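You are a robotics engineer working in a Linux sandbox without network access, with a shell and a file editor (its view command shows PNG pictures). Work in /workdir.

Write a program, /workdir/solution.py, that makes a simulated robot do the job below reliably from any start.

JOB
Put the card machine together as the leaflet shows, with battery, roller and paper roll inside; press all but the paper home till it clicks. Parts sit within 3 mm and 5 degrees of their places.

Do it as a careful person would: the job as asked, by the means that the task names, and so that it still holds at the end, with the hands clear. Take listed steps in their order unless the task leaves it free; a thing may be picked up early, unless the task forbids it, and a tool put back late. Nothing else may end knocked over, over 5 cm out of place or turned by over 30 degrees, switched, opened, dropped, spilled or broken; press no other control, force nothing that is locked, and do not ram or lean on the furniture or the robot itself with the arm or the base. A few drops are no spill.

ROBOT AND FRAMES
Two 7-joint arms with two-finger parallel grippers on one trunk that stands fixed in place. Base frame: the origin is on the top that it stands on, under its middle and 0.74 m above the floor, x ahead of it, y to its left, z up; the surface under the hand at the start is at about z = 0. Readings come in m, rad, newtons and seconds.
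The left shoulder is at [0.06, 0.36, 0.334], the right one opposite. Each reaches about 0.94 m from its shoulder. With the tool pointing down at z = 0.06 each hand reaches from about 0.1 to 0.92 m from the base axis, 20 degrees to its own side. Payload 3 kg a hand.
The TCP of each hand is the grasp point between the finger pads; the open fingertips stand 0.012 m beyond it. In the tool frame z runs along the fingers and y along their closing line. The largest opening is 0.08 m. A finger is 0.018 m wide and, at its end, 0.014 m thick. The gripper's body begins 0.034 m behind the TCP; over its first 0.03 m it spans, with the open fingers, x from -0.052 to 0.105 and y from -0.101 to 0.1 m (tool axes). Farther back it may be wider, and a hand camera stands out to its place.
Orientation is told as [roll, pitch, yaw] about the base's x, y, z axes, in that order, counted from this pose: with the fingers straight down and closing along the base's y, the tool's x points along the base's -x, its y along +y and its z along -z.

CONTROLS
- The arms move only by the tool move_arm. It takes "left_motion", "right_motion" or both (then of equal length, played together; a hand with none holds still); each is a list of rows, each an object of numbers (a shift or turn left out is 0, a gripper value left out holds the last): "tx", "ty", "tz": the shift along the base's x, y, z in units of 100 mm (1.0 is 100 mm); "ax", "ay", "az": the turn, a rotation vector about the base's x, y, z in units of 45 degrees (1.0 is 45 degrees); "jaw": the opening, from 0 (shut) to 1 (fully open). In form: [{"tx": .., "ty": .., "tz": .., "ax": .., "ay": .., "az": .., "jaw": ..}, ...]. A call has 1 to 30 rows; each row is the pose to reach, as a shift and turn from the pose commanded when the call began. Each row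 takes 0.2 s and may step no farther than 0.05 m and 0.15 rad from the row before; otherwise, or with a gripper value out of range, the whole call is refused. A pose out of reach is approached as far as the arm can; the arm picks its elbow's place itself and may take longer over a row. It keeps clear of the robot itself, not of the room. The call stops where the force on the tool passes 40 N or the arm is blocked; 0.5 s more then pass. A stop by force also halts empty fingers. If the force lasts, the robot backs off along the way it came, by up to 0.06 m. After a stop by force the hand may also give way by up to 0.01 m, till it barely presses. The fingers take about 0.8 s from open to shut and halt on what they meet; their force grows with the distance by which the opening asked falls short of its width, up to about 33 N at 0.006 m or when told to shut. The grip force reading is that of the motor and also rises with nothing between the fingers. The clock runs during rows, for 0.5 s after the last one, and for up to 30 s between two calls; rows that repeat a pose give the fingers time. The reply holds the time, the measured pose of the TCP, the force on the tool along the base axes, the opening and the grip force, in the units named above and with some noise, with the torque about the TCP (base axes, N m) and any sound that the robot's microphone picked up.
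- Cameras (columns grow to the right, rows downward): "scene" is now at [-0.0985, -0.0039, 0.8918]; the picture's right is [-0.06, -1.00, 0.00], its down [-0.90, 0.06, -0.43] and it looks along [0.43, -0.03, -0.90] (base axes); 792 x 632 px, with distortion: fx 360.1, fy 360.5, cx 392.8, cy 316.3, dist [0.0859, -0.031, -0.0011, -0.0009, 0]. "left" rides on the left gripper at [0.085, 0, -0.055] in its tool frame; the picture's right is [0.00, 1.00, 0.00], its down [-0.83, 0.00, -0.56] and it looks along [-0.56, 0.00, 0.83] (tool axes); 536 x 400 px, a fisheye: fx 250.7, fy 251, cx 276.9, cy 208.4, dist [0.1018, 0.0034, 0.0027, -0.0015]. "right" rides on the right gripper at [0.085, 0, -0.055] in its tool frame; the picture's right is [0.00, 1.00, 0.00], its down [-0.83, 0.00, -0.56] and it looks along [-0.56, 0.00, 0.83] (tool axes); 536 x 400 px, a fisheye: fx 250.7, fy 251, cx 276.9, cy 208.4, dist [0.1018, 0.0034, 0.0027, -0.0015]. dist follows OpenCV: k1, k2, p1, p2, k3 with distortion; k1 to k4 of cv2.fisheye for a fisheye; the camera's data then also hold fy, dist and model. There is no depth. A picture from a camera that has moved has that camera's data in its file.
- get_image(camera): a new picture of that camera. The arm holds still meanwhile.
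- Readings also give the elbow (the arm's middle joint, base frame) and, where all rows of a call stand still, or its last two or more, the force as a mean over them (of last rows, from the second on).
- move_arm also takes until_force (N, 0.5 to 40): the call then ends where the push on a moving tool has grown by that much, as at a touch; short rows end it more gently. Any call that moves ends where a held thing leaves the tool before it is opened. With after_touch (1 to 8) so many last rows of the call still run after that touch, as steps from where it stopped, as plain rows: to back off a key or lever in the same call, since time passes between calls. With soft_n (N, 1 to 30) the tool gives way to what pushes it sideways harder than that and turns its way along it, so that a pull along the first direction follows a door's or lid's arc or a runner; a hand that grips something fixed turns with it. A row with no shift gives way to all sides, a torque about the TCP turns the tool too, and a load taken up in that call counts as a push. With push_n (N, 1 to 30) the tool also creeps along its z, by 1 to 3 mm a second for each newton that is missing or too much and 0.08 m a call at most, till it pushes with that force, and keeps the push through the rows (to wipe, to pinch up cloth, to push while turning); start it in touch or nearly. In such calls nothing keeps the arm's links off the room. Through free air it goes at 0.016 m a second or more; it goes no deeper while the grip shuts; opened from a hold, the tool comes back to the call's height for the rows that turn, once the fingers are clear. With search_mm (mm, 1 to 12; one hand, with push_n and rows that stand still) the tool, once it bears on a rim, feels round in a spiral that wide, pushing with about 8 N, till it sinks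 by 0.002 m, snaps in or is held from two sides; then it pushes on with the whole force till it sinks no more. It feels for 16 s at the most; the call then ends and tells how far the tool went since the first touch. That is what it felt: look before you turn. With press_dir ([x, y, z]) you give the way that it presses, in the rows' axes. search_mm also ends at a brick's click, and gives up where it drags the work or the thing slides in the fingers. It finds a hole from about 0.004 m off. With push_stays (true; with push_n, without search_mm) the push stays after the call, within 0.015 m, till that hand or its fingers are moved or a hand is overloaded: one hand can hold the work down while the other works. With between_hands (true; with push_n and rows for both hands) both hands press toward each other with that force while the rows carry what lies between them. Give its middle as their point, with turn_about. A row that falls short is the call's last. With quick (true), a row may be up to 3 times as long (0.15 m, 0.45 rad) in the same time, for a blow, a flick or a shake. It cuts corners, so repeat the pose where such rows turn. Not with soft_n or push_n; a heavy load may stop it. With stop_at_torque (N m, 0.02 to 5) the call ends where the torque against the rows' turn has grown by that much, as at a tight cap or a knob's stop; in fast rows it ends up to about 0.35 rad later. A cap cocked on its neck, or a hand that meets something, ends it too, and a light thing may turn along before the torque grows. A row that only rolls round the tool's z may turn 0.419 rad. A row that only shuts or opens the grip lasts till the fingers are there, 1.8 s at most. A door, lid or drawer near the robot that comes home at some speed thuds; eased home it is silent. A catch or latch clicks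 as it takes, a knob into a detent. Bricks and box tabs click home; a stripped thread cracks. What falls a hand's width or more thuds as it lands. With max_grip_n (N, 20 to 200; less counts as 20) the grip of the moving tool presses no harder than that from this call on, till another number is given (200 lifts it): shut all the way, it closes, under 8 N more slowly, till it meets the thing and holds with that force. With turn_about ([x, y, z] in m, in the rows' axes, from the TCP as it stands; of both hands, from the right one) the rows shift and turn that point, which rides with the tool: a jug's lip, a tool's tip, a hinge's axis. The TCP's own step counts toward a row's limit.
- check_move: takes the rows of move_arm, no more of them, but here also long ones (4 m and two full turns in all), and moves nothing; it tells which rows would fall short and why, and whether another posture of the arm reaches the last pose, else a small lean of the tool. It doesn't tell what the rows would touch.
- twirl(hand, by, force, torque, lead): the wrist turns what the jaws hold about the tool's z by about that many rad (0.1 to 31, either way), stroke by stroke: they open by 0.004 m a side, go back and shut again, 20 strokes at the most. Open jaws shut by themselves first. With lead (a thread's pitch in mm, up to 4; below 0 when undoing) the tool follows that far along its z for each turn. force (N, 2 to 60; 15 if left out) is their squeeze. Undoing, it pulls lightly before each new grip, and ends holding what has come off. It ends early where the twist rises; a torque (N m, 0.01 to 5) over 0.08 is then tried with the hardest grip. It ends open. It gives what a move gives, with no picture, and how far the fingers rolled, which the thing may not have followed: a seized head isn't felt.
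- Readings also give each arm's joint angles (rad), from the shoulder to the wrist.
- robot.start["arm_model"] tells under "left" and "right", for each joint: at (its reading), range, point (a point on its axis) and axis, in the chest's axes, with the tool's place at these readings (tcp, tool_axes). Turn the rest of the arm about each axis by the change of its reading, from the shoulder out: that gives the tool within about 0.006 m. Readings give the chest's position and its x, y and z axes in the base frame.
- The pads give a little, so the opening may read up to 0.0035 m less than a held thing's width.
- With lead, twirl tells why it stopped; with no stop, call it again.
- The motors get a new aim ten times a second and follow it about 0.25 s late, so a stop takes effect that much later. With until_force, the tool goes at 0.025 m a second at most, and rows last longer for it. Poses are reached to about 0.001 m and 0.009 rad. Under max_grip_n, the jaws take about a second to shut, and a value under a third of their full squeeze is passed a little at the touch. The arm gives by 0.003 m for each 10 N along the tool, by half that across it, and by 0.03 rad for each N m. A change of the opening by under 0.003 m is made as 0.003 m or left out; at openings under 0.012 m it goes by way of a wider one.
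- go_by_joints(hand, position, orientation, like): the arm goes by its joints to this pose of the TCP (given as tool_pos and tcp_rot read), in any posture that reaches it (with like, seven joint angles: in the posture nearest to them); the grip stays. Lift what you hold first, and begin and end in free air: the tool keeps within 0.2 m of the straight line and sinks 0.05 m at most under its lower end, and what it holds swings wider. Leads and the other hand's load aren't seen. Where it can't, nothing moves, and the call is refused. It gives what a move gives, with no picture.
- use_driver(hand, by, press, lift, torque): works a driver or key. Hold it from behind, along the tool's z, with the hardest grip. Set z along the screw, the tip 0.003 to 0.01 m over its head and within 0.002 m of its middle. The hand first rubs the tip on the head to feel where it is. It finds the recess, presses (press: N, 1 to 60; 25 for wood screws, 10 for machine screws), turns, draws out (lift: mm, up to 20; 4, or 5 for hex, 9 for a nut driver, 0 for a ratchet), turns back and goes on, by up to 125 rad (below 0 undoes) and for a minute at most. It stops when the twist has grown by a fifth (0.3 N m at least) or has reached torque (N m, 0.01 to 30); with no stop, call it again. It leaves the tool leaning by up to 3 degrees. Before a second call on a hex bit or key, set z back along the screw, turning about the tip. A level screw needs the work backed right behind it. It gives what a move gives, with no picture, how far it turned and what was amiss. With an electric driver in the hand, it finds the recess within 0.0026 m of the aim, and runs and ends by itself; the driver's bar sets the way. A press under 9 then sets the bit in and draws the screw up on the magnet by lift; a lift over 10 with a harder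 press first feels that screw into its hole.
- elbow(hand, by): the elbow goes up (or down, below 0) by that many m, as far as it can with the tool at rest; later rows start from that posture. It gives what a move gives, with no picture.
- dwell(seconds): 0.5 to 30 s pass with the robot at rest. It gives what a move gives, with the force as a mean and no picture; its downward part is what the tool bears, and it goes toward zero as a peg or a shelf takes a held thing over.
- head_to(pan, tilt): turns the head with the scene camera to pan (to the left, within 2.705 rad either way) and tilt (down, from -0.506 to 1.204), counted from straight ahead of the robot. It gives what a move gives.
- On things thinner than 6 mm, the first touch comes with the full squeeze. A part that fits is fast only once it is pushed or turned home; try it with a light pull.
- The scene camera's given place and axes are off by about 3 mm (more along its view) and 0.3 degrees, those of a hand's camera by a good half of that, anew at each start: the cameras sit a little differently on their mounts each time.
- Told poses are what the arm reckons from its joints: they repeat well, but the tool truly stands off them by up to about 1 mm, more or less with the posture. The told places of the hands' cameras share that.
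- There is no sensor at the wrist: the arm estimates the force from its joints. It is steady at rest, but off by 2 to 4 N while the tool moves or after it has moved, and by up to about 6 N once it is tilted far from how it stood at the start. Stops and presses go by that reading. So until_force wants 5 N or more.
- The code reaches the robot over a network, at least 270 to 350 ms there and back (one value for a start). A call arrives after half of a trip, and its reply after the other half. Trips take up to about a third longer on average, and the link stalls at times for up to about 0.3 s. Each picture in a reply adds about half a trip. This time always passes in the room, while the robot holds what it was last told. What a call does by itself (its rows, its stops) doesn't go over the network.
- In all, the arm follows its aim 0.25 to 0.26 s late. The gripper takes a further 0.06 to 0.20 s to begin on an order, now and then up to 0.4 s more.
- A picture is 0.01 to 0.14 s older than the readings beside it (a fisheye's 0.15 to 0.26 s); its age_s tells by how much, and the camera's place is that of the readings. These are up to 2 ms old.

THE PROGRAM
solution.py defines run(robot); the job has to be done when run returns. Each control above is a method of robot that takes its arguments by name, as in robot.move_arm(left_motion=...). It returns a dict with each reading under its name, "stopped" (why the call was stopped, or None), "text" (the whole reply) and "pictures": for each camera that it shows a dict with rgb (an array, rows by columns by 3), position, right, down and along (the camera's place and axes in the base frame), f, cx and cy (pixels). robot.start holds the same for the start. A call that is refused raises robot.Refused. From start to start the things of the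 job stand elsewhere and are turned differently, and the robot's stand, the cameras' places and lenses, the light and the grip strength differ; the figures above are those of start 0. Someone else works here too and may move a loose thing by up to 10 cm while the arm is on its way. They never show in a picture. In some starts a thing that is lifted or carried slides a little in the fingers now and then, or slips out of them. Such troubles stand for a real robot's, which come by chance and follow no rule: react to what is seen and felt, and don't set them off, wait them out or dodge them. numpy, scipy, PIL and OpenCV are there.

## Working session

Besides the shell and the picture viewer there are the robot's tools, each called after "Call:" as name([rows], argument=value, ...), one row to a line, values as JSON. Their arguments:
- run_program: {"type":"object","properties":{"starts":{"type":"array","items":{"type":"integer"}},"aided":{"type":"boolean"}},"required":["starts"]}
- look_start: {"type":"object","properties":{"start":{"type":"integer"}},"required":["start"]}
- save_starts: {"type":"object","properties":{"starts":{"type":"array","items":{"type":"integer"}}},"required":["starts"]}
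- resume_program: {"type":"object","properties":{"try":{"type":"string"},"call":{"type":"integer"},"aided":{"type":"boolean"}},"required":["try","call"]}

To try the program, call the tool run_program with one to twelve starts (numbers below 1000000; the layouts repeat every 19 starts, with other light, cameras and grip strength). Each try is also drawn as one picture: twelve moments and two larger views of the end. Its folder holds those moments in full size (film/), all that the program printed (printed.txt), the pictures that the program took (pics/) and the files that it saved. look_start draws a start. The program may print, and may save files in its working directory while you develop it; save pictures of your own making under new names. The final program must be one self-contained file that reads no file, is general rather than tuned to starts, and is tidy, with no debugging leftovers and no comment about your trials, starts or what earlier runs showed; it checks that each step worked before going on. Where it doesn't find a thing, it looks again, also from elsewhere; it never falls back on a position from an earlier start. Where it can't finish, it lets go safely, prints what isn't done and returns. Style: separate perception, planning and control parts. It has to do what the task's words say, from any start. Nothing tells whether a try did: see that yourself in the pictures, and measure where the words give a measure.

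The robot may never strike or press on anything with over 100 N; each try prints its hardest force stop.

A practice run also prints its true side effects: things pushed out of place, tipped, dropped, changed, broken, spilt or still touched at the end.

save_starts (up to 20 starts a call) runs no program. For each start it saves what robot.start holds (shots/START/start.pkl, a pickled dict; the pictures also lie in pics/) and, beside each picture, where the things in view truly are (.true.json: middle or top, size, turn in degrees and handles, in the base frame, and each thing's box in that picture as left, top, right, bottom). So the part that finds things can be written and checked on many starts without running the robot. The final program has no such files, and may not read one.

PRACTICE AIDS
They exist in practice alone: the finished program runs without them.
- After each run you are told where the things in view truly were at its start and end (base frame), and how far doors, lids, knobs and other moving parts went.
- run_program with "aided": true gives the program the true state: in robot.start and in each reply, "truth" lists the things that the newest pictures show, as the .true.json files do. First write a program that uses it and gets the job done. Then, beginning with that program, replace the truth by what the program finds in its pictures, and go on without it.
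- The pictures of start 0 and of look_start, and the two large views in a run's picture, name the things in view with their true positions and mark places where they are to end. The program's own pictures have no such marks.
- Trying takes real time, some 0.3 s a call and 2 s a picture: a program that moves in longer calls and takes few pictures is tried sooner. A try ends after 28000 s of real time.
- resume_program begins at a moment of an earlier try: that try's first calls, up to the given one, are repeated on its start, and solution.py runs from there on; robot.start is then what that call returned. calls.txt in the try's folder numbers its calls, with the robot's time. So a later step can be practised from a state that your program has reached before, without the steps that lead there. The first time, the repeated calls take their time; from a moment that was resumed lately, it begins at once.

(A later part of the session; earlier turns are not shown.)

```bash
cd /workdir && cat src/c_find.py src/z_dev.py; cat dev/ed.py dev/common.py; cat build.sh
```

```text
# How far a first guess may be off: shifts along, then turns about, the thing's own axes.
ON_TABLE = (0.01, 0.01, 0.0002, 0.002, 0.002, 0.15)
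FIRST_SIGHT = (0.008, 0.008, 0.005, 0.006, 0.006, 0.03)
IN_NEST = (0.005, 0.005, 0.002, 0.006, 0.006, 0.03)
IN_FINGERS = (0.005, 0.002, 0.003, 0.005, 0.1, 0.02)
IN_SEAT = (0.003, 0.003, 0.002, 0.05, 0.05, 0.05)
ANYHOW = (0.02, 0.02, 0.02, 0.4, 0.4, 0.4)

FOUND = 0.2             # least merit of a thing that was searched for
BORNE_OUT = 0.5         # least merit of a fit
PLAIN = 0.75            # merit of a fit that leaves no doubt
BOLDEST_FIRST = [COVER, KEYPAD, SCREEN, BATTERY, SHIELD, PAPER, ROLLER]


@dataclass
class World:
    """What has been seen so far."""
    machine: np.ndarray = None
    rest: np.ndarray = None
    leaflet: np.ndarray = None
    loose: dict = field(default_factory=dict)       # part: pose
    fallen: set = field(default_factory=set)        # loose parts that may lie any way up
    seated: list = field(default_factory=list)
    assembly: list = field(default_factory=MACHINE.copy)

    def seat(self, part):
        self.loose.pop(part, None)
        self.seated.append(part)
        self.assembly += [Solid((solid.corners + part.seat) / MM, solid.colour, solid.traced and not part.round)
                          for solid in part.shape]

    def drop(self, part, pose):
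        """Expect a part on the table below the pose from which it fell."""
        self.loose[part] = shifted(levelled(pose), part.size[2] / 2 * Z)
        self.fallen.add(part)

    def shift(self, error):
        self.rest, self.leaflet = (pose if pose is None else error @ pose for pose in (self.rest, self.leaflet))
        self.loose = {part: error @ pose for part, pose in self.loose.items()}

    def seat_pose(self, part, height=0.0):
        return self.machine @ make_pose(part.seat + height * Z)

    def nearly_home(self, part):
        """Whether a loose part lies in its seat, so that it only needs pressing."""
        return is_near(part, self.seat_pose(part), self.loose[part], 0.003, 0.08)

    def backdrop(self):
        return [(LEAFLET_ROOM, self.leaflet)] if self.leaflet is not None else []

    def fixtures(self):
        return [thing for thing in ((self.assembly, self.machine), (REST, self.rest)) if thing[1] is not None]

    def seated_parts(self):
        return [(part.shape, self.seat_pose(part)) for part in self.seated]

    def scene(self, without=None):
        others = [(part.shape, pose) for part, pose in self.loose.items() if part is not without]
        return self.backdrop() + self.fixtures() + others


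def heading(pose):
    return np.arctan2(pose[1, 0], pose[0, 0])


def headings(place, degrees):
    return [make_pose(place, np.radians(yaw) * Z) for yaw in degrees]


def right_way_round(view, shape, match, scene):
    """A match, or the same turned by half a turn if the fine markings on the thing clearly say so."""
    turned = fit([view], shape, match.pose @ make_pose(turn=np.pi * Z), scene, ON_TABLE, (3, 2))
    again = fit([view], shape, turned.pose @ make_pose(turn=np.pi * Z), scene, ON_TABLE, (3, 2))
    match = max(match, again, key=lambda match: match.votes)
    return turned if turned.votes > 1.25 * match.votes + 10 else match


def find_flat(finder, shape, poses, reach, scene=()):
    """The best of some rough poses on the table, refined."""
    view, rough = finder.view, finder.best(shape, poses, reach)
    if rough.merit < FOUND / 2:
        return Match(rough.pose, 0.0)
    fine = fit([view], shape, rough.pose, [*scene], ON_TABLE, (8, 4, 2) if view.fisheye else (3, 2))
    if view.fisheye and fine.merit > FOUND:
        fine = right_way_round(view, shape, fine, [*scene])
    return Match(fine.pose, rough.merit * fine.merit)


def find_leaflet(view, world):
    finder = Finder(view, [], [], 3)
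    for spot in finder.spots(WHITE, 0.03, 0.25, 1):
        rough = finder.best(LEAFLET, headings(spot * [1, 1, 0] - 0.06 * X, range(-32, 33, 4)), 0.12)
        turned = [rough.pose @ pose for pose in headings((0, 0, 0), range(-4, 5, 2))]
        match = find_flat(finder, LEAFLET, turned, 0.03)
        if match.merit > FOUND / 3:         # most of it shows beyond the bench, where nothing counts
            world.leaflet = match.pose


def find_fixtures(view, world):
    """Find the machine by its green board, and the grey rest near it."""
    finder = Finder(view, world.backdrop(), [], 1)
    machine = best_of(find_flat(finder, MACHINE, headings(spot * [1, 1, 0], range(0, 360, 10)), 0.02)
                      for spot in finder.spots(GREEN, 0.02, 0.05, 2))
    if machine.merit < 2 * FOUND:
        return
    world.machine = machine.pose
    finder.explain(MACHINE, machine.pose)
    rest = best_of(find_flat(finder, REST, [make_pose(spot * [1, 1, 0], machine.pose[:3, :3])], 0.03)
                   for spot in finder.spots(GREY, 0.003, 0.09, 2))
    if rest.merit > FOUND:
        world.rest = rest.pose


def finder_for(view, world):
    return Finder(view, world.backdrop(), world.fixtures(), 2 if view.fisheye else 1)


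def spots_of(finder, part, count):
    return finder.spots(part.shape[0].colour, part.size[2] / 2, np.sqrt(part.size[0] * part.size[1]), count)


def find_upright(finder, part, expected, scene):
    """The best match of a part that lies on the table the right way up."""
    if expected is not None and finder.view.fisheye:
        match = fit([finder.view], part.shape, expected, scene, ON_TABLE, (12, 6, 3, 2))
        if match.merit > PLAIN and match.votes > 30:
            return right_way_round(finder.view, part.shape, match, scene)
    matches = [find_flat(finder, part.shape, headings(spot, range(0, 180 if part.round else 360, 15)), 0.03, scene)
               for spot in spots_of(finder, part, 5)]
    for match in matches:
        if expected is not None and distance(match.pose, expected) > 0.13:
            match.merit /= 2
    return best_of(matches)


def find_parts(view, world, wanted=PARTS):
    """Note where the loose parts in this view lie.  Gives the merit of each one found.

    What is known of a part that is not wanted gives way only to a clear sighting close to it.
    """
    finder, merits, found = finder_for(view, world), {}, []
    for part in (part for part in BOLDEST_FIRST if part not in world.seated):
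        match = find_upright(finder, part, world.loose.get(part), world.backdrop() + found)
        if match.merit > FOUND:
            finder.explain(part.shape, match.pose)
            found.append((part.shape, match.pose))
            if part in wanted or match.merit > BORNE_OUT:
                merits[part], world.loose[part] = match.merit, match.pose
    return merits


def freedom_of(part, freedom):
    """A round part's turn about its own axis does not show."""
    return np.array(freedom) * [1, 1, 1, 1, 0.001 if part.round else 1, 1]


def attitudes(part):
    """Poses of a part on the table with each of its faces, edges and corners down."""
    ups = [Z, Z + Y / 2, Y] if part.round else [up for up in itertools.product((-1, 0, 1), repeat=3) if any(up)]
    for up in ups:
        turn = Rotation.from_euler("zy", [-np.arctan2(up[1], up[0]), -np.arccos(unit(np.array(up))[2])])
        yield make_pose(-turn.apply(part.corners)[:, 2].min() * Z, turn.as_matrix())


def rough_tumbled(view, part, world):
    """The likeliest rough poses of a part that lies any way up near where it is expected."""
    finder, expected = finder_for(view, world), world.loose[part][:3, 3]
    for other in set(world.loose) - {part}:
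        finder.explain(other.shape, world.loose[other])
    spots = [spot for spot in spots_of(finder, part, 8) if np.linalg.norm(spot - expected) < 0.1] + [expected]
    around = headings(spots[0] * [1, 1, 0], range(0, 360, 20))
    matches = [finder.best(part.shape, [pose @ attitude for pose in around], 0.03) for attitude in attitudes(part)]
    return [match.pose for match in sorted(matches, key=lambda match: -match.merit)[:8]]


def fit_tumbled(views, part, world):
    """The pose of a part that may lie any way up, and on something, from views at different places."""
    freedom, supports, starts = freedom_of(part, ANYHOW), Obstacles(world.scene(part)), []
    for view in views:
        for rough in [world.loose[part]] + rough_tumbled(view, part, world):
            sight = rough[:3, 3] - view.eye
            for rise in np.arange(0, 0.065, 0.012):
                starts.append(shifted(rough, sight * rise / sight[2]))
                if supports.distance(transform(starts[-1], outside(part))) > 0.002:
                    break
    matches = sorted((fit(views, part.shape, start, [], freedom, (12, 6, 3)) for start in starts),
                     key=lambda match: -match.votes)
    flips = [0 * X] if part.round else np.pi * np.array([0 * X, X, Y, Z])
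    return max((fit(views, part.shape, match.pose @ make_pose(turn=flip), world.scene(part), freedom, (5, 3, 2))
                for match in matches[:4] for flip in flips), key=lambda match: match.votes)


def fit_held(view, part, guess, scene):
    """The pose of the part between the fingers, in which it may have slid or swung."""
    freedom = freedom_of(part, IN_FINGERS)
    match = fit([view], part.shape, guess, scene, freedom / 4, (3, 2, 2))
    if match.merit > 0.85:
        return match
    swings = [0] if part.round else [0, -0.2, 0.2, -0.45, 0.45]
    slid = best_of(fit([view], part.shape, guess @ make_pose(mm(x, 0, z), swing * Y), scene, freedom, (8, 4, 2))
                   for x in (0, -6, 6) for z in (0, -6) for swing in swings)
    slid = fit([view], part.shape, slid.pose, scene, freedom, (3, 2))
    return slid if slid.merit > match.merit + 0.08 else match


def fit_seated(view, part, seat, world):
    """The pose of a part that should lie in its seat."""
    neighbours = [(other.shape, seat @ make_pose(other.seat - part.seat)) for other in world.seated]
    return fit([view], part.shape, seat, neighbours, freedom_of(part, IN_SEAT))


def is_near(part, seat, pose, shift, turn):
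    relative = (inverse(seat) @ pose)[:3, :3]
    angle = np.arccos(min(abs(relative[1, 1]), 1)) if part.round else Rotation.from_matrix(relative).magnitude()
    return distance(seat, pose) < shift and angle < turn


def mean_pose(poses):
    poses = np.array(poses)
    return make_pose(poses[:, :3, 3].mean(axis=0), Rotation.from_matrix(poses[:, :3, :3]).mean().as_matrix())


def levelled(pose):
    return make_pose(pose[:3, 3] * [1, 1, 0], heading(pose) * Z)


def calibrate(cameras, sightings):
    """The machine's true pose and a hand camera's correction, from sightings half a turn apart."""
    machine = levelled(mean_pose(sightings))
    return machine, mean_pose([inverse(camera) @ machine @ inverse(seen) @ camera
                               for camera, seen in zip(cameras, sightings)])




# ---- development logging (not part of the final program) ----
import pickle, time, traceback, sys
np.set_printoptions(suppress=True, linewidth=200, precision=2)
import builtins
LOG = []
def print(*a):
    line = ' '.join(map(str, a)); LOG.append(line)
    if not line.startswith(' ') and not line.endswith('is in.'): builtins.print(line)
def six(p): return np.r_[p[:3, 3] * 1000, np.degrees(Rotation.from_matrix(p[:3, :3]).as_euler('xyz'))]
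class Spy:
    def __init__(s, robot):
        s.robot, s.start, s.Refused, s.n = robot, robot.start, robot.Refused, 0
        s.log = [('start', {}, s.strip(robot.start))]; s.truth = {}
    def strip(s, rep):
        rep = dict(rep); rep['pictures'] = {c: {k: v for k, v in p.items() if k != 'rgb'} for c, p in (rep.get('pictures') or {}).items()}
        return rep
    def __getattr__(s, name):
        def call(**kw):
            s.n += 1
            try: rep = getattr(s.robot, name)(**kw)
            except s.Refused as e:
                print(f'  #{s.n} REFUSED', name, e); s.log.append((name, kw, None)); raise
            s.log.append((name, kw, s.strip(rep)))
            for t in rep.get('truth') or []: s.truth[t['name']] = t
            h = 'left' if 'left_motion' in kw or kw.get('hand') == 'left' else 'right'
            if name == 'check_move':
                if 'short' in rep['text']: print(f'  #{s.n} check', rep['text'][:260].replace('\n', ' '))
            elif name in ('move_arm', 'go_by_joints'):
                odd = {k: v for k, v in rep.items() if k not in ('stopped', 'stops so far', 'text', 't', 'truth', 'pictures', 'chest position', 'chest axes', 'head pan, tilt') and not k.startswith(('left_', 'right_')) and 'allow' not in k}
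                if rep['stopped'] or odd or 'push_n' in kw or 'like' in kw:
                    print(f'  #{s.n} t{rep["t"]}', h, {k: v for k, v in kw.items() if 'motion' not in k and k not in ('like', 'position', 'orientation')}, rep[h + '_tool_pos'], rep[h + '_tcp_rot'], 'F', rep[h + '_contact_force'], 'gap', rep[h + '_finger_gap'], 'TOUCH' if 'as much as was asked' in str(rep['stopped']) else str(rep['stopped'])[:170], odd or '')
            return rep
        return call
def after(owner, name, say):
    old = getattr(owner, name) if owner else globals()[name]
    def new(*a, **k):
        r = old(*a, **k); say(r, *a); return r
    setattr(owner, name, new) if owner else globals().__setitem__(name, new)
def true(part):
    t = [t for n, t in SPY.truth.items() if n.endswith(part.name)]
    return (t[0]['centre'], (t[0]['yaw'] + 270) % 360 - 180, t[0]['tilt']) if t else ''
after(None, 'find_parts', lambda r, v, w, *a: print(f'  #{SPY.n} found', ' '.join(f'{p.name[:3] if p is not COVER else "cov"}:{m:.2f}@{w.loose[p][0,3]*1e3:.0f},{w.loose[p][1,3]*1e3:.0f},{np.degrees(heading(w.loose[p])):.0f}' for p, m in r.items())))
after(None, 'calibrate', lambda r, *a: print('  calib', six(r[0]), six(r[1])))
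after(None, 'fit_tumbled', lambda r, v, part, *a: print(f'  #{SPY.n} tumbled', six(r.pose).round(1), 'tilt', round(np.degrees(np.arccos(min(r.pose[2, 2], 1)))), round(r.merit, 2), r.votes, true(part)))
after(None, 'fit_seated', lambda r, v, part, seat, w: print(f'  #{SPY.n} seated', six(inverse(seat) @ r.pose), round(r.merit, 2), true(part)))
after(Job, 'choose_grasp', lambda r, j, part: print(f'  #{SPY.n} no grasp') if r is None else print(f'  #{SPY.n} grasp', part.name, r[0].side, r[1].stance * [1e3, 1e3, 1e3, 57.3, 57.3, 57.3], f'open {r[1].opening:.3f} cost {r[1].cost:.1f} legs {len(r[2])}', true(part)))
after(Job, 'look_at_hold', lambda r, j, arm: print(f'  #{SPY.n} hold', six(tool_pose(np.zeros(6)) @ arm.hold.pose), round(r[1], 2)))
after(Job, 'seat_in', lambda r, j, v, part, pose: print(f'      rel', six(inverse(r) @ pose), 'mach', six(inverse(j.world.seat_pose(part)) @ r)))
plain_run = run
def extra(robot):
    if round(robot.start['left_tool_pos'][0], 3) != 0.613: return
    L, R = JOB.arms
    R.move(np.array([0.38, -0.16, 0.25, 0, 0, 0])); L.move(np.array([0.38, 0.06, 0.38, 0, -0.7, -np.pi / 2])); L.view()
    R.move(np.array([0.38, -0.16, 0.25, 0, 0, 1.57])); L.view()
    JOB.come_clear()
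after(Job, '__init__', lambda r, j, *a: globals().__setitem__('JOB', j))
def run(robot):
    global SPY
    SPY = Spy(robot); t0 = time.process_time()
    try: plain_run(SPY); extra(SPY)
    except Exception: print(traceback.format_exc())
    print('cpu', round(time.process_time() - t0), 'calls', SPY.n)
    open('dev.txt', 'w').write('\n'.join(LOG) + '\n')
    pickle.dump(SPY.log, open('log.pkl', 'wb'))
def sub(f,a,b):
    f='/workdir/src/'+[g for g in __import__('os').listdir('/workdir/src') if g.startswith(f)][0]
    s=open(f).read(); assert s.count(a)==1,(f,s.count(a),a); open(f,'w').write(s.replace(a,b))
def between(f,a,z,b):
    f='/workdir/src/'+[g for g in __import__('os').listdir('/workdir/src') if g.startswith(f)][0]
    s=open(f).read(); assert s.count(a)==1,(f,s.count(a),a); i=s.index(a); j=s.index(z,i+1) if z else len(s); open(f,'w').write(s[:i]+b+s[j:])
import sys,pickle,json,glob,cv2,numpy as np
sys.path.insert(0,'/workdir/dev')
import vw
def load_src(files=None):
    import types
    m=types.ModuleType('sol'); sys.modules['sol']=m
    src=''.join(open(f).read() for f in sorted(glob.glob('/workdir/src/[a-e]_*.py')))
    open('/tmp/sol_cat.py','w').write(src)
    exec(compile(src,'/tmp/sol_cat.py','exec'),m.__dict__); return m
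S=load_src()
NAMES={'card machine battery':S.BATTERY,'card machine keypad':S.KEYPAD,'card machine screen':S.SCREEN,'printer roller':S.ROLLER,'thermal paper roll':S.PAPER,'printer cover':S.COVER,'privacy shield':S.SHIELD}
def tpose(t):
    a=np.radians(t['yaw']+90); p=S.make_pose(t['centre'],a*S.Z)
    if t['name']=='leaflet': p=p@S.make_pose([-.0965,0,-t['centre'][2]])
    if t['name']=='card machine body': p[2,3]=0
    return p
def tshape(t): return {'leaflet':S.LEAFLET,'card machine body':S.MACHINE}.get(t['name']) or NAMES[t['name']].shape
def start(s):
    return pickle.load(open(f'/workdir/shots/{s}/start.pkl','rb')),json.load(open(f'/workdir/shots/{s}/pics/000_scene.true.json'))['things']
def wire(img,proj,things,k=1,col=(255,0,255)):
    for shape,pose in things:
        for s in shape:
            c=S.transform(pose,s.corners)
            if len(c)<20: c=np.concatenate([(c[:,None]*a+c[None]*(1-a)).reshape(-1,3) for a in (0,.17,.33,.5)])
            uv=proj(c); h=cv2.convexHull(((uv+.5)*k*16-8).astype(np.int32))
            cv2.polylines(img,[h],True,col,1,cv2.LINE_AA,4)
    return img
class Run:
    def __init__(s,r):
        s.dir=glob.glob(f'/workdir/runs/{r}*')[0]; s.log=pickle.load(open(s.dir+'/log.pkl','rb')); s.corr={}
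        L=[l for l in open(s.dir+'/dev.txt') if l.startswith('  calib')]
        for h,l in zip(('left','right'),L):
            v=np.array(l.split('[')[2].split(']')[0].split(),float); s.corr[h]=S.make_pose(v[:3]/1e3,np.radians(v[3:]))
    def pics(s,cam=None): return [n for n,e in enumerate(s.log) if e[0]=='get_image' and (cam is None or (e[1]['camera']=='scene')==(cam=='scene'))]
    def file(s,n):
        if n==0: return s.dir+'/pics/000_scene.png'
        F=sorted((int(f.split('/')[-1].split('_')[0]),f) for f in glob.glob(s.dir+'/pics/*.png'))
        return [f for k,f in F if k][s.pics().index(n)]
    def state(s,n): return [e[2] for e in s.log[:n+1] if e[2] and 'left_tool_pos' in e[2]][-1]
    def pic(s,n):
        c=s.log[n][1].get('camera','scene'); p=dict(s.log[n][2]['pictures'][c]); p['rgb']=np.ascontiguousarray(cv2.imread(s.file(n))[...,::-1]); return c,p
    def tool(s,n):
        c=s.log[n][1]['camera']; st=s.state(n); return S.tool_pose(np.r_[st[c+'_tool_pos'],st[c+'_tcp_rot']])
    def view(s,n):
        c,p=s.pic(n); st=s.state(n)
        if c=='scene': return S.View(p,hiding=[(S.limbs(s.log[0][2]['arm_model'][h],st[h+'_joint angles'],st['chest position']),np.eye(4)) for h in('left','right')])
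        return S.View(p,s.corr.get(c,np.eye(4)),S.gripper(s.tool(n),st[c+'_finger_gap']))
    def truth(s,n):
        T={}
        for e in s.log[:n+1]:
            for t in (e[2] or {}).get('truth') or []: T[t['name']]=t
        return T
PAL=np.array([[200,190,140],[255,255,255],[0,0,0],[120,120,130],[0,0,255],[255,220,0],[255,0,0],[0,150,0],[160,255,0],[180,220,255]],np.uint8)
np.set_printoptions(suppress=True,linewidth=200,precision=2)
def six(p): return np.r_[p[:3,3]*1000,np.degrees(S.Rotation.from_matrix(p[:3,:3]).as_euler('xyz'))]
def jac(model,q):
    pose=np.eye(4); A=[];P=[]
    for at,a,p,ax in zip(model['at'],q,np.array(model['point']),np.array(model['axis'])):
        A.append(pose[:3,:3]@ax); P.append(S.transform(pose,p)); pose=pose@S.make_pose(p,(a-at)*ax)@S.make_pose(-p)
    t=S.transform(pose,model['tcp']); A=np.array(A);P=np.array(P)
    return np.vstack([np.cross(A,t-P).T,A.T])
def world_at(R,n,loose=True):
    T=R.truth(n); w=S.World()
    if not hasattr(R,'w0'):
        R.w0=S.World(); v=R.view(0); S.find_leaflet(v,R.w0); S.find_fixtures(v,R.w0)
        L=[l for l in open(R.dir+'/dev.txt') if l.startswith('  calib')][-1]
        m=np.array(L.split('[')[1].split(']')[0].split(),float); m=S.make_pose(m[:3]/1e3,np.radians(m[3:]))
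        R.w0.shift(S.make_pose(m[:3,3]-R.w0.machine[:3,3])); R.w0.machine=m
    w.machine,w.rest,w.leaflet=R.w0.machine,R.w0.rest,R.w0.leaflet
    for nm,p in NAMES.items():
        if nm not in T: continue
        if np.linalg.norm(w.seat_pose(p)[:3,3]-T[nm]['centre'])<.009: w.seat(p)
        elif loose: w.loose[p]=tpose(T[nm])
    return w
def true_world(s):
    st,T=start(s); TT={t['name']:tpose(t) for t in T}
    v=S.View(st['pictures']['scene'],hiding=[(S.limbs(st['arm_model'][h],st[h+'_joint angles'],st['chest position']),np.eye(4)) for h in('left','right')])
    w=S.World(); S.find_leaflet(v,w); S.find_fixtures(v,w)
    m=S.make_pose([.271 if w.machine[0,3]<.296 else .321,round(w.machine[1,3]*20)/20,0]); w.shift(S.make_pose((m-w.machine)[:3,3]))
    w.machine=m; w.rest=S.shifted(w.machine,[-.003,-.135,0])
    w.loose={NAMES[k]:p for k,p in TT.items() if k in NAMES}
    return st,w
#!/bin/sh
cd /workdir
if [ "$1" = final ]; then cat src/[a-e]_*.py > solution.py; else cat src/[a-e]_*.py src/z_dev.py > solution.py; fi
python -c "import solution" && wc -l solution.py; rm -rf __pycache__
```

```bash
cd /workdir && cat src/b_view.py; cat dev/pr.sh dev/part.sh dev/t_plan.py dev/joints.py dev/show.py
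```

```text
# ============================================================================
# Perception
# ============================================================================

# For each colour the mean and spread of lightness, redness and blueness, relative to the table.
TONES = {
    TABLE: ((-0.12, 0.000, -0.001), (0.20, 0.006, 0.009)),
    WHITE: ((-0.08, -0.008, 0.034), (0.27, 0.007, 0.013)),
    BLACK: ((-1.35, -0.004, 0.020), (0.33, 0.015, 0.030)),
    GREY: ((-0.58, -0.018, 0.058), (0.21, 0.008, 0.015)),
    BLUE: ((-0.80, -0.072, 0.235), (0.32, 0.024, 0.055)),
    YELLOW: ((-0.45, 0.055, -0.270), (0.30, 0.020, 0.065)),
    RED: ((-0.68, 0.300, -0.160), (0.27, 0.090, 0.075)),
    GREEN: ((-0.75, -0.160, 0.008), (0.35, 0.055, 0.028)),
    LIME: ((-0.30, -0.070, -0.220), (0.27, 0.020, 0.065)),
    STEEL: ((-0.15, -0.015, 0.050), (0.30, 0.008, 0.016)),
}
SHADE = ((-0.45, -0.002, -0.005), (0.15, 0.012, 0.020))        # the table in a hand's shadow
STRONG = 3.0        # the most that one pixel can count for or against a colour


def told_pose(picture):
    axes = np.array([picture[name] for name in ("right", "down", "along")]).T
    return make_pose(picture["position"], Rotation.from_matrix(axes).as_matrix())


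def grow(mask, pixels):
    return cv2.dilate(mask.astype(np.uint8), np.ones((2 * pixels + 1,) * 2, np.uint8)) > 0


class View:
    """One picture with its camera.  A scene is a list of (shape, pose)."""

    def __init__(self, picture, correction=np.eye(4), hiding=()):
        self.hiding = [(MAST + FEET, np.eye(4)), *hiding]       # the robot, where it blocks the sight
        self.rgb = picture["rgb"].astype(np.float32)
        self.height, self.width = self.rgb.shape[:2]
        self.focal = np.array([picture["f"], picture.get("fy", picture["f"])])
        self.centre = np.array([picture["cx"], picture["cy"]])
        self.dist = np.array(picture.get("dist", np.zeros(5)), float)
        self.fisheye = picture.get("model") == "fisheye"
        self.pose = told_pose(picture) @ correction
        self.eye = self.pose[:3, 3]

    def project(self, points):
        x, y, z = np.moveaxis((points - self.eye) @ self.pose[:3, :3], -1, 0)
        k = self.dist
        if self.fisheye:
            r = np.hypot(x, y) + 1e-12
            t = np.arctan2(r, z)
            scale = t * np.polyval([k[3], k[2], k[1], k[0], 1], np.minimum(t * t, 2.5)) / r
            u, v = x * scale, y * scale
        else:
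            x, y = x / np.maximum(z, 1e-3), y / np.maximum(z, 1e-3)
            rr = np.minimum(x * x + y * y, 2.5)
            scale = np.polyval([k[4], k[1], k[0], 1], rr)
            u = x * scale + 2 * k[2] * x * y + k[3] * (rr + 2 * x * x)
            v = y * scale + k[2] * (rr + 2 * y * y) + 2 * k[3] * x * y
        return np.stack([u, v], axis=-1) * self.focal + self.centre

    def rays(self, pixels):
        plane = ((np.reshape(pixels, (-1, 2)) - self.centre) / self.focal).astype(float)
        if self.fisheye:
            angles = np.linspace(0, 1.55, 600)
            radii = angles * np.polyval([*self.dist[3::-1], 1], angles ** 2)
            t = np.interp(np.linalg.norm(plane, axis=1), radii, angles)[:, None]
            local = np.hstack([unit(plane) * np.sin(t), np.cos(t)])
        else:
            straight = cv2.undistortPoints(plane[:, None], np.eye(3), self.dist)[:, 0]
            local = unit(np.column_stack([straight, np.ones(len(straight))]))
        return local @ self.pose[:3, :3].T

    def on_plane(self, pixels, point, normal=Z):
        """Where the rays of these pixels meet a plane."""
        rays = self.rays(pixels)
        return self.eye + rays * (((point - self.eye) @ normal) / (rays @ normal + 1e-12))[:, None]

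    def shows(self, pixels, margin=3):
        """Whether pixels lie in the picture, and off a fisheye's dark corners."""
        inside = ((pixels >= margin) & (pixels < np.array([self.width, self.height]) - margin)).all(axis=-1)
        if self.fisheye:
            inside &= np.linalg.norm((pixels - self.centre) / self.focal, axis=-1) < 1.12
        return inside

    def cast(self, pixels, scene):
        """For each pixel the depth and colour of the nearest solid, and its thing's index (-1: none)."""
        rays = self.rays(pixels)
        depth = np.full(len(rays), np.inf)
        colour = np.full(len(rays), TABLE)
        owner = np.full(len(rays), -1)
        for index, (shape, pose) in enumerate(scene):
            origin, local = transform(inverse(pose), self.eye), rays @ pose[:3, :3]
            for solid in shape:
                reach = solid.hit(origin, local)
                nearer = reach < depth
                depth[nearer], colour[nearer], owner[nearer] = reach[nearer], solid.colour, index
        return depth, colour, owner

    def grid(self, step):
        return np.stack(np.meshgrid(np.arange(0, self.width, step), np.arange(0, self.height, step)), axis=-1)

    def on_bench(self, pixels):
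        """Whether these pixels look at the part of the table where things can lie."""
        places = self.on_plane(pixels, np.zeros(3))[:, :2]
        inside = (self.rays(pixels)[:, 2] < 0) & ((places > BENCH[:, 0]) & (places < BENCH[:, 1])).all(axis=1)
        return inside.reshape(pixels.shape[:-1]) & self.shows(pixels, 0)

    @cached_property
    def balanced(self):
        """The picture in units of the table's colour, which evens out light and camera."""
        pixels = self.grid(4)
        seen = cv2.blur(self.rgb, (3, 3))[::4, ::4]
        red, green, blue = np.moveaxis(seen, -1, 0)
        beige = (green > 70) & (red > 0.93 * green) & (red < 1.35 * green)
        beige &= (blue > 0.55 * green) & (blue < 0.95 * green)
        if (beige & self.on_bench(pixels)).sum() > 200:
            beige &= self.on_bench(pixels)
        if not beige.any():
            return self.rgb / 170
        table = seen[beige]
        warmth = table[:, 2] / table[:, 1]
        table = table[warmth <= np.percentile(warmth, 25) + 0.04]
        table = table[table[:, 1] >= np.median(table[:, 1])]
        return self.rgb / np.median(table, axis=0).astype(np.float32)

    @cached_property
    def tones(self):
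        """Lightness, redness and blueness of each pixel."""
        red, green, blue = np.moveaxis(cv2.GaussianBlur(self.balanced, (0, 0), 0.7), -1, 0)
        total = red + green + blue + 0.3
        return np.stack([np.log(total / 3.3), (red - green) / total, (blue - (red + green) / 2) / total], -1)

    @cached_property
    def likeness(self):
        """How well each pixel suits each colour, as a logarithm; one layer a colour."""
        *layers, shade = (-4 * np.log1p((((self.tones - mean) / spread) ** 2).sum(axis=-1) / 5)
                          for mean, spread in [*TONES.values(), SHADE])
        if self.fisheye:
            layers[TABLE] = np.maximum(layers[TABLE], shade)
        return np.array(layers + [np.maximum(layers[WHITE], layers[TABLE])], np.float32)

    @cached_property
    def membership(self):
        """How far each pixel can pass for each colour, from 0 to 1."""
        layers = np.exp(0.7 * (self.likeness - self.likeness.max(axis=0)))
        layers[WHITE] = np.max([layers[WHITE], layers[STEEL], 0.4 * layers[TABLE], 0.4 * layers[GREY]], axis=0)
        layers[[GREY, BLUE]] = np.maximum(layers[[GREY, BLUE]], 0.4 * layers[BLACK])
        return layers

    @cached_property
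    def vivid(self):
        """The picture with its colours made stronger, for finding borders."""
        grey = self.balanced.mean(axis=-1, keepdims=True)
        return grey + 2.5 * (self.balanced - grey)

    @cached_property
    def grain(self):
        """The step from one pixel to the next that mere noise makes."""
        return np.median(np.linalg.norm(np.diff(cv2.GaussianBlur(self.vivid, (0, 0), 0.9), axis=1), axis=-1))

    def pixel_size(self, point):
        return np.linalg.norm(point - self.eye, axis=-1) / self.focal[0]


@dataclass
class Match:
    pose: np.ndarray
    merit: float            # how well the picture bears it out, 1 at best
    votes: int = 0          # outline points that it bears out, less those that it does not


def best_of(matches):
    return max(matches, key=lambda match: match.merit, default=Match(np.eye(4), 0.0))


class Finder:
    """Coarse search: slides drawings of a shape over what the known things leave unexplained."""

    def __init__(self, view, hiding, ground, step):
        self.view, self.step = view, step
        self.pixels = view.grid(step)
        self.likeness = view.likeness[:, ::step, ::step]
        self.background = np.maximum(self.likeness[TABLE], self.likeness.max(axis=0) - 1.3 * STRONG)
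        self.open = view.on_bench(self.pixels)
        for thing in hiding + view.hiding:
            self.open &= ~grow(self.paint(*thing) != TABLE, 1)
        for thing in ground:
            self.explain(*thing)

    def window(self, shape, pose, margin):
        """Grid corner and pixels of a rectangle round the shape."""
        cells = self.view.project(transform(pose, np.vstack([solid.corners for solid in shape]))) / self.step
        limit = np.array(self.open.shape[::-1])
        margin += np.ptp(cells, axis=0).max() / 12
        low = np.clip(cells.min(axis=0) - margin, -40, limit).astype(int)
        high = np.clip(cells.max(axis=0) + margin + 1, low + 2, limit + 40).astype(int)
        return low, self.step * np.stack(np.meshgrid(*map(np.arange, low, high)), axis=-1)

    def draw(self, shape, pose):
        corner, pixels = self.window(shape, pose, 4)
        depth, colours, _ = self.view.cast(pixels, [(shape, pose)])
        points = (self.view.rays(pixels) * np.minimum(depth, 2)[:, None]).reshape(len(pixels), -1, 3)
        upright = np.abs(unit(np.cross(*np.gradient(points, axis=(0, 1))))[..., 2]) < 0.4
        colours[(colours == WHITE) & upright.ravel()] = PALE
        return corner, colours.reshape(upright.shape)

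    def paint(self, shape, pose):
        corner, colours = self.draw(shape, pose)
        return cut(colours.astype(np.uint8), -corner, self.open.shape)

    def explain(self, shape, pose):
        """Count this thing as background from now on."""
        colours = self.paint(shape, pose)
        for colour in np.unique(colours):
            near = grow(colours == colour, 2)
            self.background[near] = np.maximum(self.background, self.likeness[colour])[near]

    def evidence(self, colour):
        return np.clip(self.likeness[colour] - self.background, -STRONG, STRONG) / STRONG * self.open

    def spots(self, colour, height, size, count):
        """Places over the bench where a patch of this colour and size stands out, the clearest first."""
        cell = size / 12
        places = np.stack(np.meshgrid(*(np.arange(*span, cell) for span in BENCH), [height]), axis=-1)[:, :, 0]
        layer = cv2.remap(np.maximum(self.evidence(colour), 0).astype(np.float32),
                          (self.view.project(places) / self.step).astype(np.float32), None, cv2.INTER_LINEAR)
        peak = cv2.GaussianBlur(layer, (0, 0), 5) - cv2.GaussianBlur(layer, (0, 0), 10)
        tops = (peak == cv2.dilate(peak, np.ones((13, 13), np.uint8))) & (peak > 0.012)
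        if self.view.fisheye:
            tops &= np.linalg.norm(places - self.view.eye, axis=-1) < 1.7 * self.view.eye[2]
        return places[tops][np.argsort(-peak[tops])[:count]]

    def best(self, shape, poses, reach, normal=Z):
        """The best match among the poses, each free to slide by reach in a plane."""
        evidence = {colour: self.evidence(colour) for colour in {PALE, *(solid.colour for solid in shape)}}
        spill = np.maximum(evidence[shape[0].colour], 0)
        best, most = None, -np.inf
        for pose in poses:
            middle = pose[:3, 3]
            cell = self.step * self.view.pixel_size(middle)
            slide = int(reach / cell) + 1
            corner, colours = self.draw(shape, pose)
            inside = colours != TABLE
            size = np.array(colours.shape) + 2 * slide

            def total(layer, mask):
                return cv2.matchTemplate(cut(layer.astype(np.float32), corner - slide, size),
                                         mask.astype(np.float32), cv2.TM_CCORR)

            score = sum(total(layer, colours == colour) for colour, layer in evidence.items())
            score -= total(spill, grow(inside, 3) & ~grow(inside, 1))
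            _, top, _, at = cv2.minMaxLoc(score)
            if top * cell ** 2 > most:
                most, offset = top * cell ** 2, np.array(at) - slide
                visible = (cut(self.open.astype(np.uint8), corner + offset, inside.shape) * inside).sum()
                place = self.view.on_plane(self.view.project(middle) + offset * self.step, middle, normal)[0]
                best = Match(make_pose(place, pose[:3, :3]), top / max(visible, 0.7 * inside.sum(), 1))
        return best


def cut(layer, corner, size):
    """A rectangle of a layer, zero where it lies outside."""
    shift = np.array([[1, 0, -corner[0]], [0, 1, -corner[1]]], float)
    return cv2.warpAffine(layer, shift, (int(size[1]), int(size[0])), flags=cv2.INTER_NEAREST)


@dataclass
class Outline:
    """Points on the visible colour borders of a shape."""
    points: np.ndarray
    normals: np.ndarray     # in the picture, pointing outward
    inner: np.ndarray       # colour inside
    outer: np.ndarray       # colour outside


def trace(view, shape, pose, scene):
    """The outline of a shape as this view should see it among the things of the scene."""
    points, normals, inner = [], [], []
    for solid in (solid for solid in shape if solid.traced):
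        corners = transform(pose, solid.corners)
        sight = unit(corners - view.eye)
        ahead = unit(sight.mean(axis=0))
        across = unit(np.cross(view.pose[:3, 1], ahead))
        flat = sight @ np.array([across, np.cross(ahead, across)]).T / np.maximum(sight @ ahead, 0.02)[:, None]
        ring = cv2.convexHull((1000 * flat).astype(np.float32), returnPoints=False)[:, 0]
        ring = corners[np.append(ring, ring[0])]
        sides = np.diff(ring, axis=0)
        run = np.append(0, np.cumsum(np.linalg.norm(sides, axis=1)))
        spacing = view.pixel_size(ring.mean(axis=0)) * (3 if view.fisheye else 1.5)
        marks = np.arange(spacing / 2, run[-1], spacing)
        index = np.searchsorted(run, marks) - 1
        along = unit(sides[index])
        on_ring = ring[index] + along * (marks - run[index])[:, None]
        tangent = unit(view.project(on_ring + 1e-4 * along) - view.project(on_ring))
        points.append(on_ring)
        normals.append(tangent[:, ::-1] * [1, -1])
        inner.append(np.full(len(marks), solid.colour))
    points, normals, inner = map(np.concatenate, (points, normals, inner))
    pixels = view.project(points)
    probes = np.stack([pixels - 1.5 * normals, pixels + 0.7 * normals, pixels + 2.5 * normals])
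    depth, colour, owner = (values.reshape(3, -1) for values in view.cast(probes, [(shape, pose)] + scene))
    clear = depth[1:].min(axis=0) > np.linalg.norm(points - view.eye, axis=1) - 0.002 - 5 * view.pixel_size(points)
    keep = view.shows(pixels, 5) & clear & (owner[0] == 0) & (colour[0] == inner) & (colour[1:] != inner).all(axis=0)
    return Outline(points[keep], normals[keep], inner[keep], colour[2][keep])


def find_borders(view, outline, reach):
    """For each outline point, how many pixels outward its border lies, and how surely."""
    side = 5                                    # half pixels from a border to its two colours
    offsets = np.arange(-2 * reach - side, 2 * reach + side + 1) / 2
    lines = view.project(outline.points)[:, None] + offsets[:, None] * outline.normals[:, None]
    sideways = outline.normals[:, None, ::-1] * [1, -1]
    profile = sum(cv2.remap(view.vivid, (lines + k * sideways).astype(np.float32), None, cv2.INTER_CUBIC,
                            borderMode=cv2.BORDER_REPLICATE) for k in (-1.2, 0, 1.2)) / 3
    slope = np.linalg.norm(np.gradient(cv2.GaussianBlur(profile, (9, 1), 1.4), axis=1), axis=-1)
    before, here, after = (slope[:, side + k:len(offsets) - side + k] for k in (-1, 0, 1))

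    columns, rows = np.moveaxis(np.clip(lines.round(), 0, [view.width - 1, view.height - 1]).astype(int), -1, 0)
    own = view.membership[outline.inner[:, None], rows, columns]
    other = np.maximum(view.membership[outline.outer[:, None], rows, columns], 0.4 * (1 - own))
    fitting = (own[:, :-2 * side] + 0.03) * (other[:, 2 * side:] + 0.1)
    strength = np.maximum(here - 1.2 * view.grain, 0)
    score = fitting * strength / (strength + 0.03) * ((here >= before) & (here > after))
    best = (score * np.exp(-0.5 * (offsets[side:-side] / reach) ** 2)).argmax(axis=1)
    before, here, after, score = (values[np.arange(len(best)), best] for values in (before, here, after, score))
    vertex = 0.25 * (after - before) / np.maximum(2 * here - before - after, 1e-6)
    return offsets[side + best] + np.clip(vertex, -0.25, 0.25), score


def nudged(pose, twist):
    """The pose after a small shift and turn in its own frame."""
    return pose @ make_pose(twist[:3], twist[3:])


def measure(view, shape, pose, scene, reach):
    """Offsets of a shape's borders in a view, their sureness, and how each moves with the pose."""
    outline = trace(view, shape, pose, scene + view.hiding)
    if len(outline.points) == 0:
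        return np.zeros(0), np.zeros(0), np.zeros((0, 6))
    local = transform(inverse(pose), outline.points)
    moved = np.array([view.project(transform(nudged(pose, 1e-5 * e), local)) for e in np.eye(6)])
    jacobian = ((moved - view.project(outline.points)) * outline.normals).sum(axis=-1).T / 1e-5
    return *find_borders(view, outline, reach), jacobian


def fit(views, shape, pose, scene, freedom, reaches=(8, 4, 2, 2)):
    """Refine a pose on the borders in some views.

    freedom is how far it may be off along and about its own axes.
    Gives the pose and the share of its outline that the pictures bear out.
    """
    twist = np.zeros(6)
    stiffness = np.diag(10 / np.array(freedom) ** 2)
    for reach in reaches:
        measured = [measure(view, shape, nudged(pose, twist), scene, reach) for view in views]
        offset, sureness, jacobian = map(np.concatenate, zip(*measured))
        if len(offset) < 12:
            return Match(pose, 0.0)
        step = np.zeros(6)
        for tolerance in np.geomspace(reach, max(0.6, reach / 6), 8):
            weight = sureness / (1 + ((offset - jacobian @ step) / tolerance) ** 2) ** 2
            weighted = jacobian.T * weight
            step = np.linalg.solve(weighted @ jacobian + stiffness, weighted @ offset - stiffness @ twist)
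        twist += step
    borne_out = (np.abs(offset - jacobian @ step) < 1.0) & (sureness > 0.04)
    return Match(nudged(pose, twist), borne_out.mean(), 2 * borne_out.sum() - len(borne_out))


#!/bin/sh
sed -e "s/{\?'stopped in row[^}]*}//; s/stopped in row \([0-9]*\) ([a-z]* hand): the force on the tool changed.*as far along as th[a-z]*/TOUCH r\1/; s/; the commanded pose is now the measured one//; s/  */ /g" /workdir/runs/$1*/dev.txt | cut -c1-${2:-230}
#!/bin/sh
# part.sh RUN 'from-regex' lines [width]
sh /workdir/dev/pr.sh $1 ${4:-250} | grep -v -e ' rel ' -e ' check ' | sed -e 's/ hand out of reach, approached as far as the arm can//' | grep -m1 -A$3 "$2"
from common import *
from sol import *
import time
np.set_printoptions(suppress=True,linewidth=200,precision=3)
for s in (map(int,sys.argv[1:]) if sys.argv[1:] else range(19)):
    st,T=start(s); TT={t['name']:tpose(t) for t in T}
    v=View(st['pictures']['scene'],hiding=[(limbs(st['arm_model'][h],st[h+'_joint angles'],st['chest position']),np.eye(4)) for h in('left','right')])
    w=World(); find_leaflet(v,w); find_fixtures(v,w)
    w.machine=make_pose([.271 if w.machine[0,3]<.296 else .321,round(w.machine[1,3]*20)/20,0]); w.rest=shifted(w.machine,[-.003,-.135,0])
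    w.loose={NAMES[k]:p for k,p in TT.items() if k in NAMES}
    R={h:Reach(st['arm_model'][h]) for h in('left','right')}; out=f'{s}'; t0=time.time()
    for part in PARTS:
        ob=Obstacles(w.scene()); G=grasps(part,w.loose[part],ob)
        O=sorted([(g.cost+2*R[h].strain(x),h,x,g) for g in G for h in R for x in R[h].windings(g.stance)],key=lambda o:o[0])
        if not O: out+=f'\n   {part.name} NONE'
        else:
            c,h,x,g=O[0]; rt=next(R[h].clear_routes(R[h].parked,backed_off(x,HOVER),Obstacles(w.scene()),hand_points(.08)),None)
            if c>8.0 or rt is None: out+=f'\n   {part.name} {h} c{c:.1f} {x} open{g.opening:.3f} w{g.hold.width:.3f} ready{g.hold.ready()} room{ob.clearance(hand_points(g.opening),[x])*1000:.1f} strain{R[h].strain(x):.2f} route{rt and len(rt)}'
        w.seat(part)
    print(out,f'{time.time()-t0:.0f}s',flush=True)
from common import *
R=Run(sys.argv[1]); h=sys.argv[2]
for n in range(int(sys.argv[3]),int(sys.argv[4])):
    e=R.log[n]
    if e[0] in('move_arm','go_by_joints','elbow') and e[2] and (h+'_motion' in e[1] or e[1].get('hand')==h): r=e[2]; print(n,len(e[1].get(h+'_motion',[])),np.array(r[h+'_tool_pos']),np.array(r[h+'_tcp_rot'])[1:],np.array(r[h+'_joint angles']),np.array(r[h+'_elbow']))
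    elif e[0]=='check_move' and len(sys.argv)>5: print(n,e[2]['text'][:130])
from common import *
# show.py [t] RUN n n RUN n ...
ims=[]; lab=[]; full='t' in sys.argv; small='s' in sys.argv
for a in sys.argv[1:]:
    if a in 'ts': continue
    if a[0]=='0' and len(a)>1: R=Run(a); continue
    n=int(a); v=R.view(n); ims+=[R.pic(n)[1]['rgb']]; lab+=[n]
    if full: ims+=[PAL[v.likeness[:10].argmax(0)]]; lab+=['']
    if not v.fisheye: ims[-1-full:]=[cv2.resize(i[190:430,230:552],(536,400),interpolation=cv2.INTER_CUBIC) for i in ims[-1-full:]]
vw.sheet(ims,4 if full or small else 3,'../v/a.png',scale=.6 if full or small else .8,labels=lab)
```

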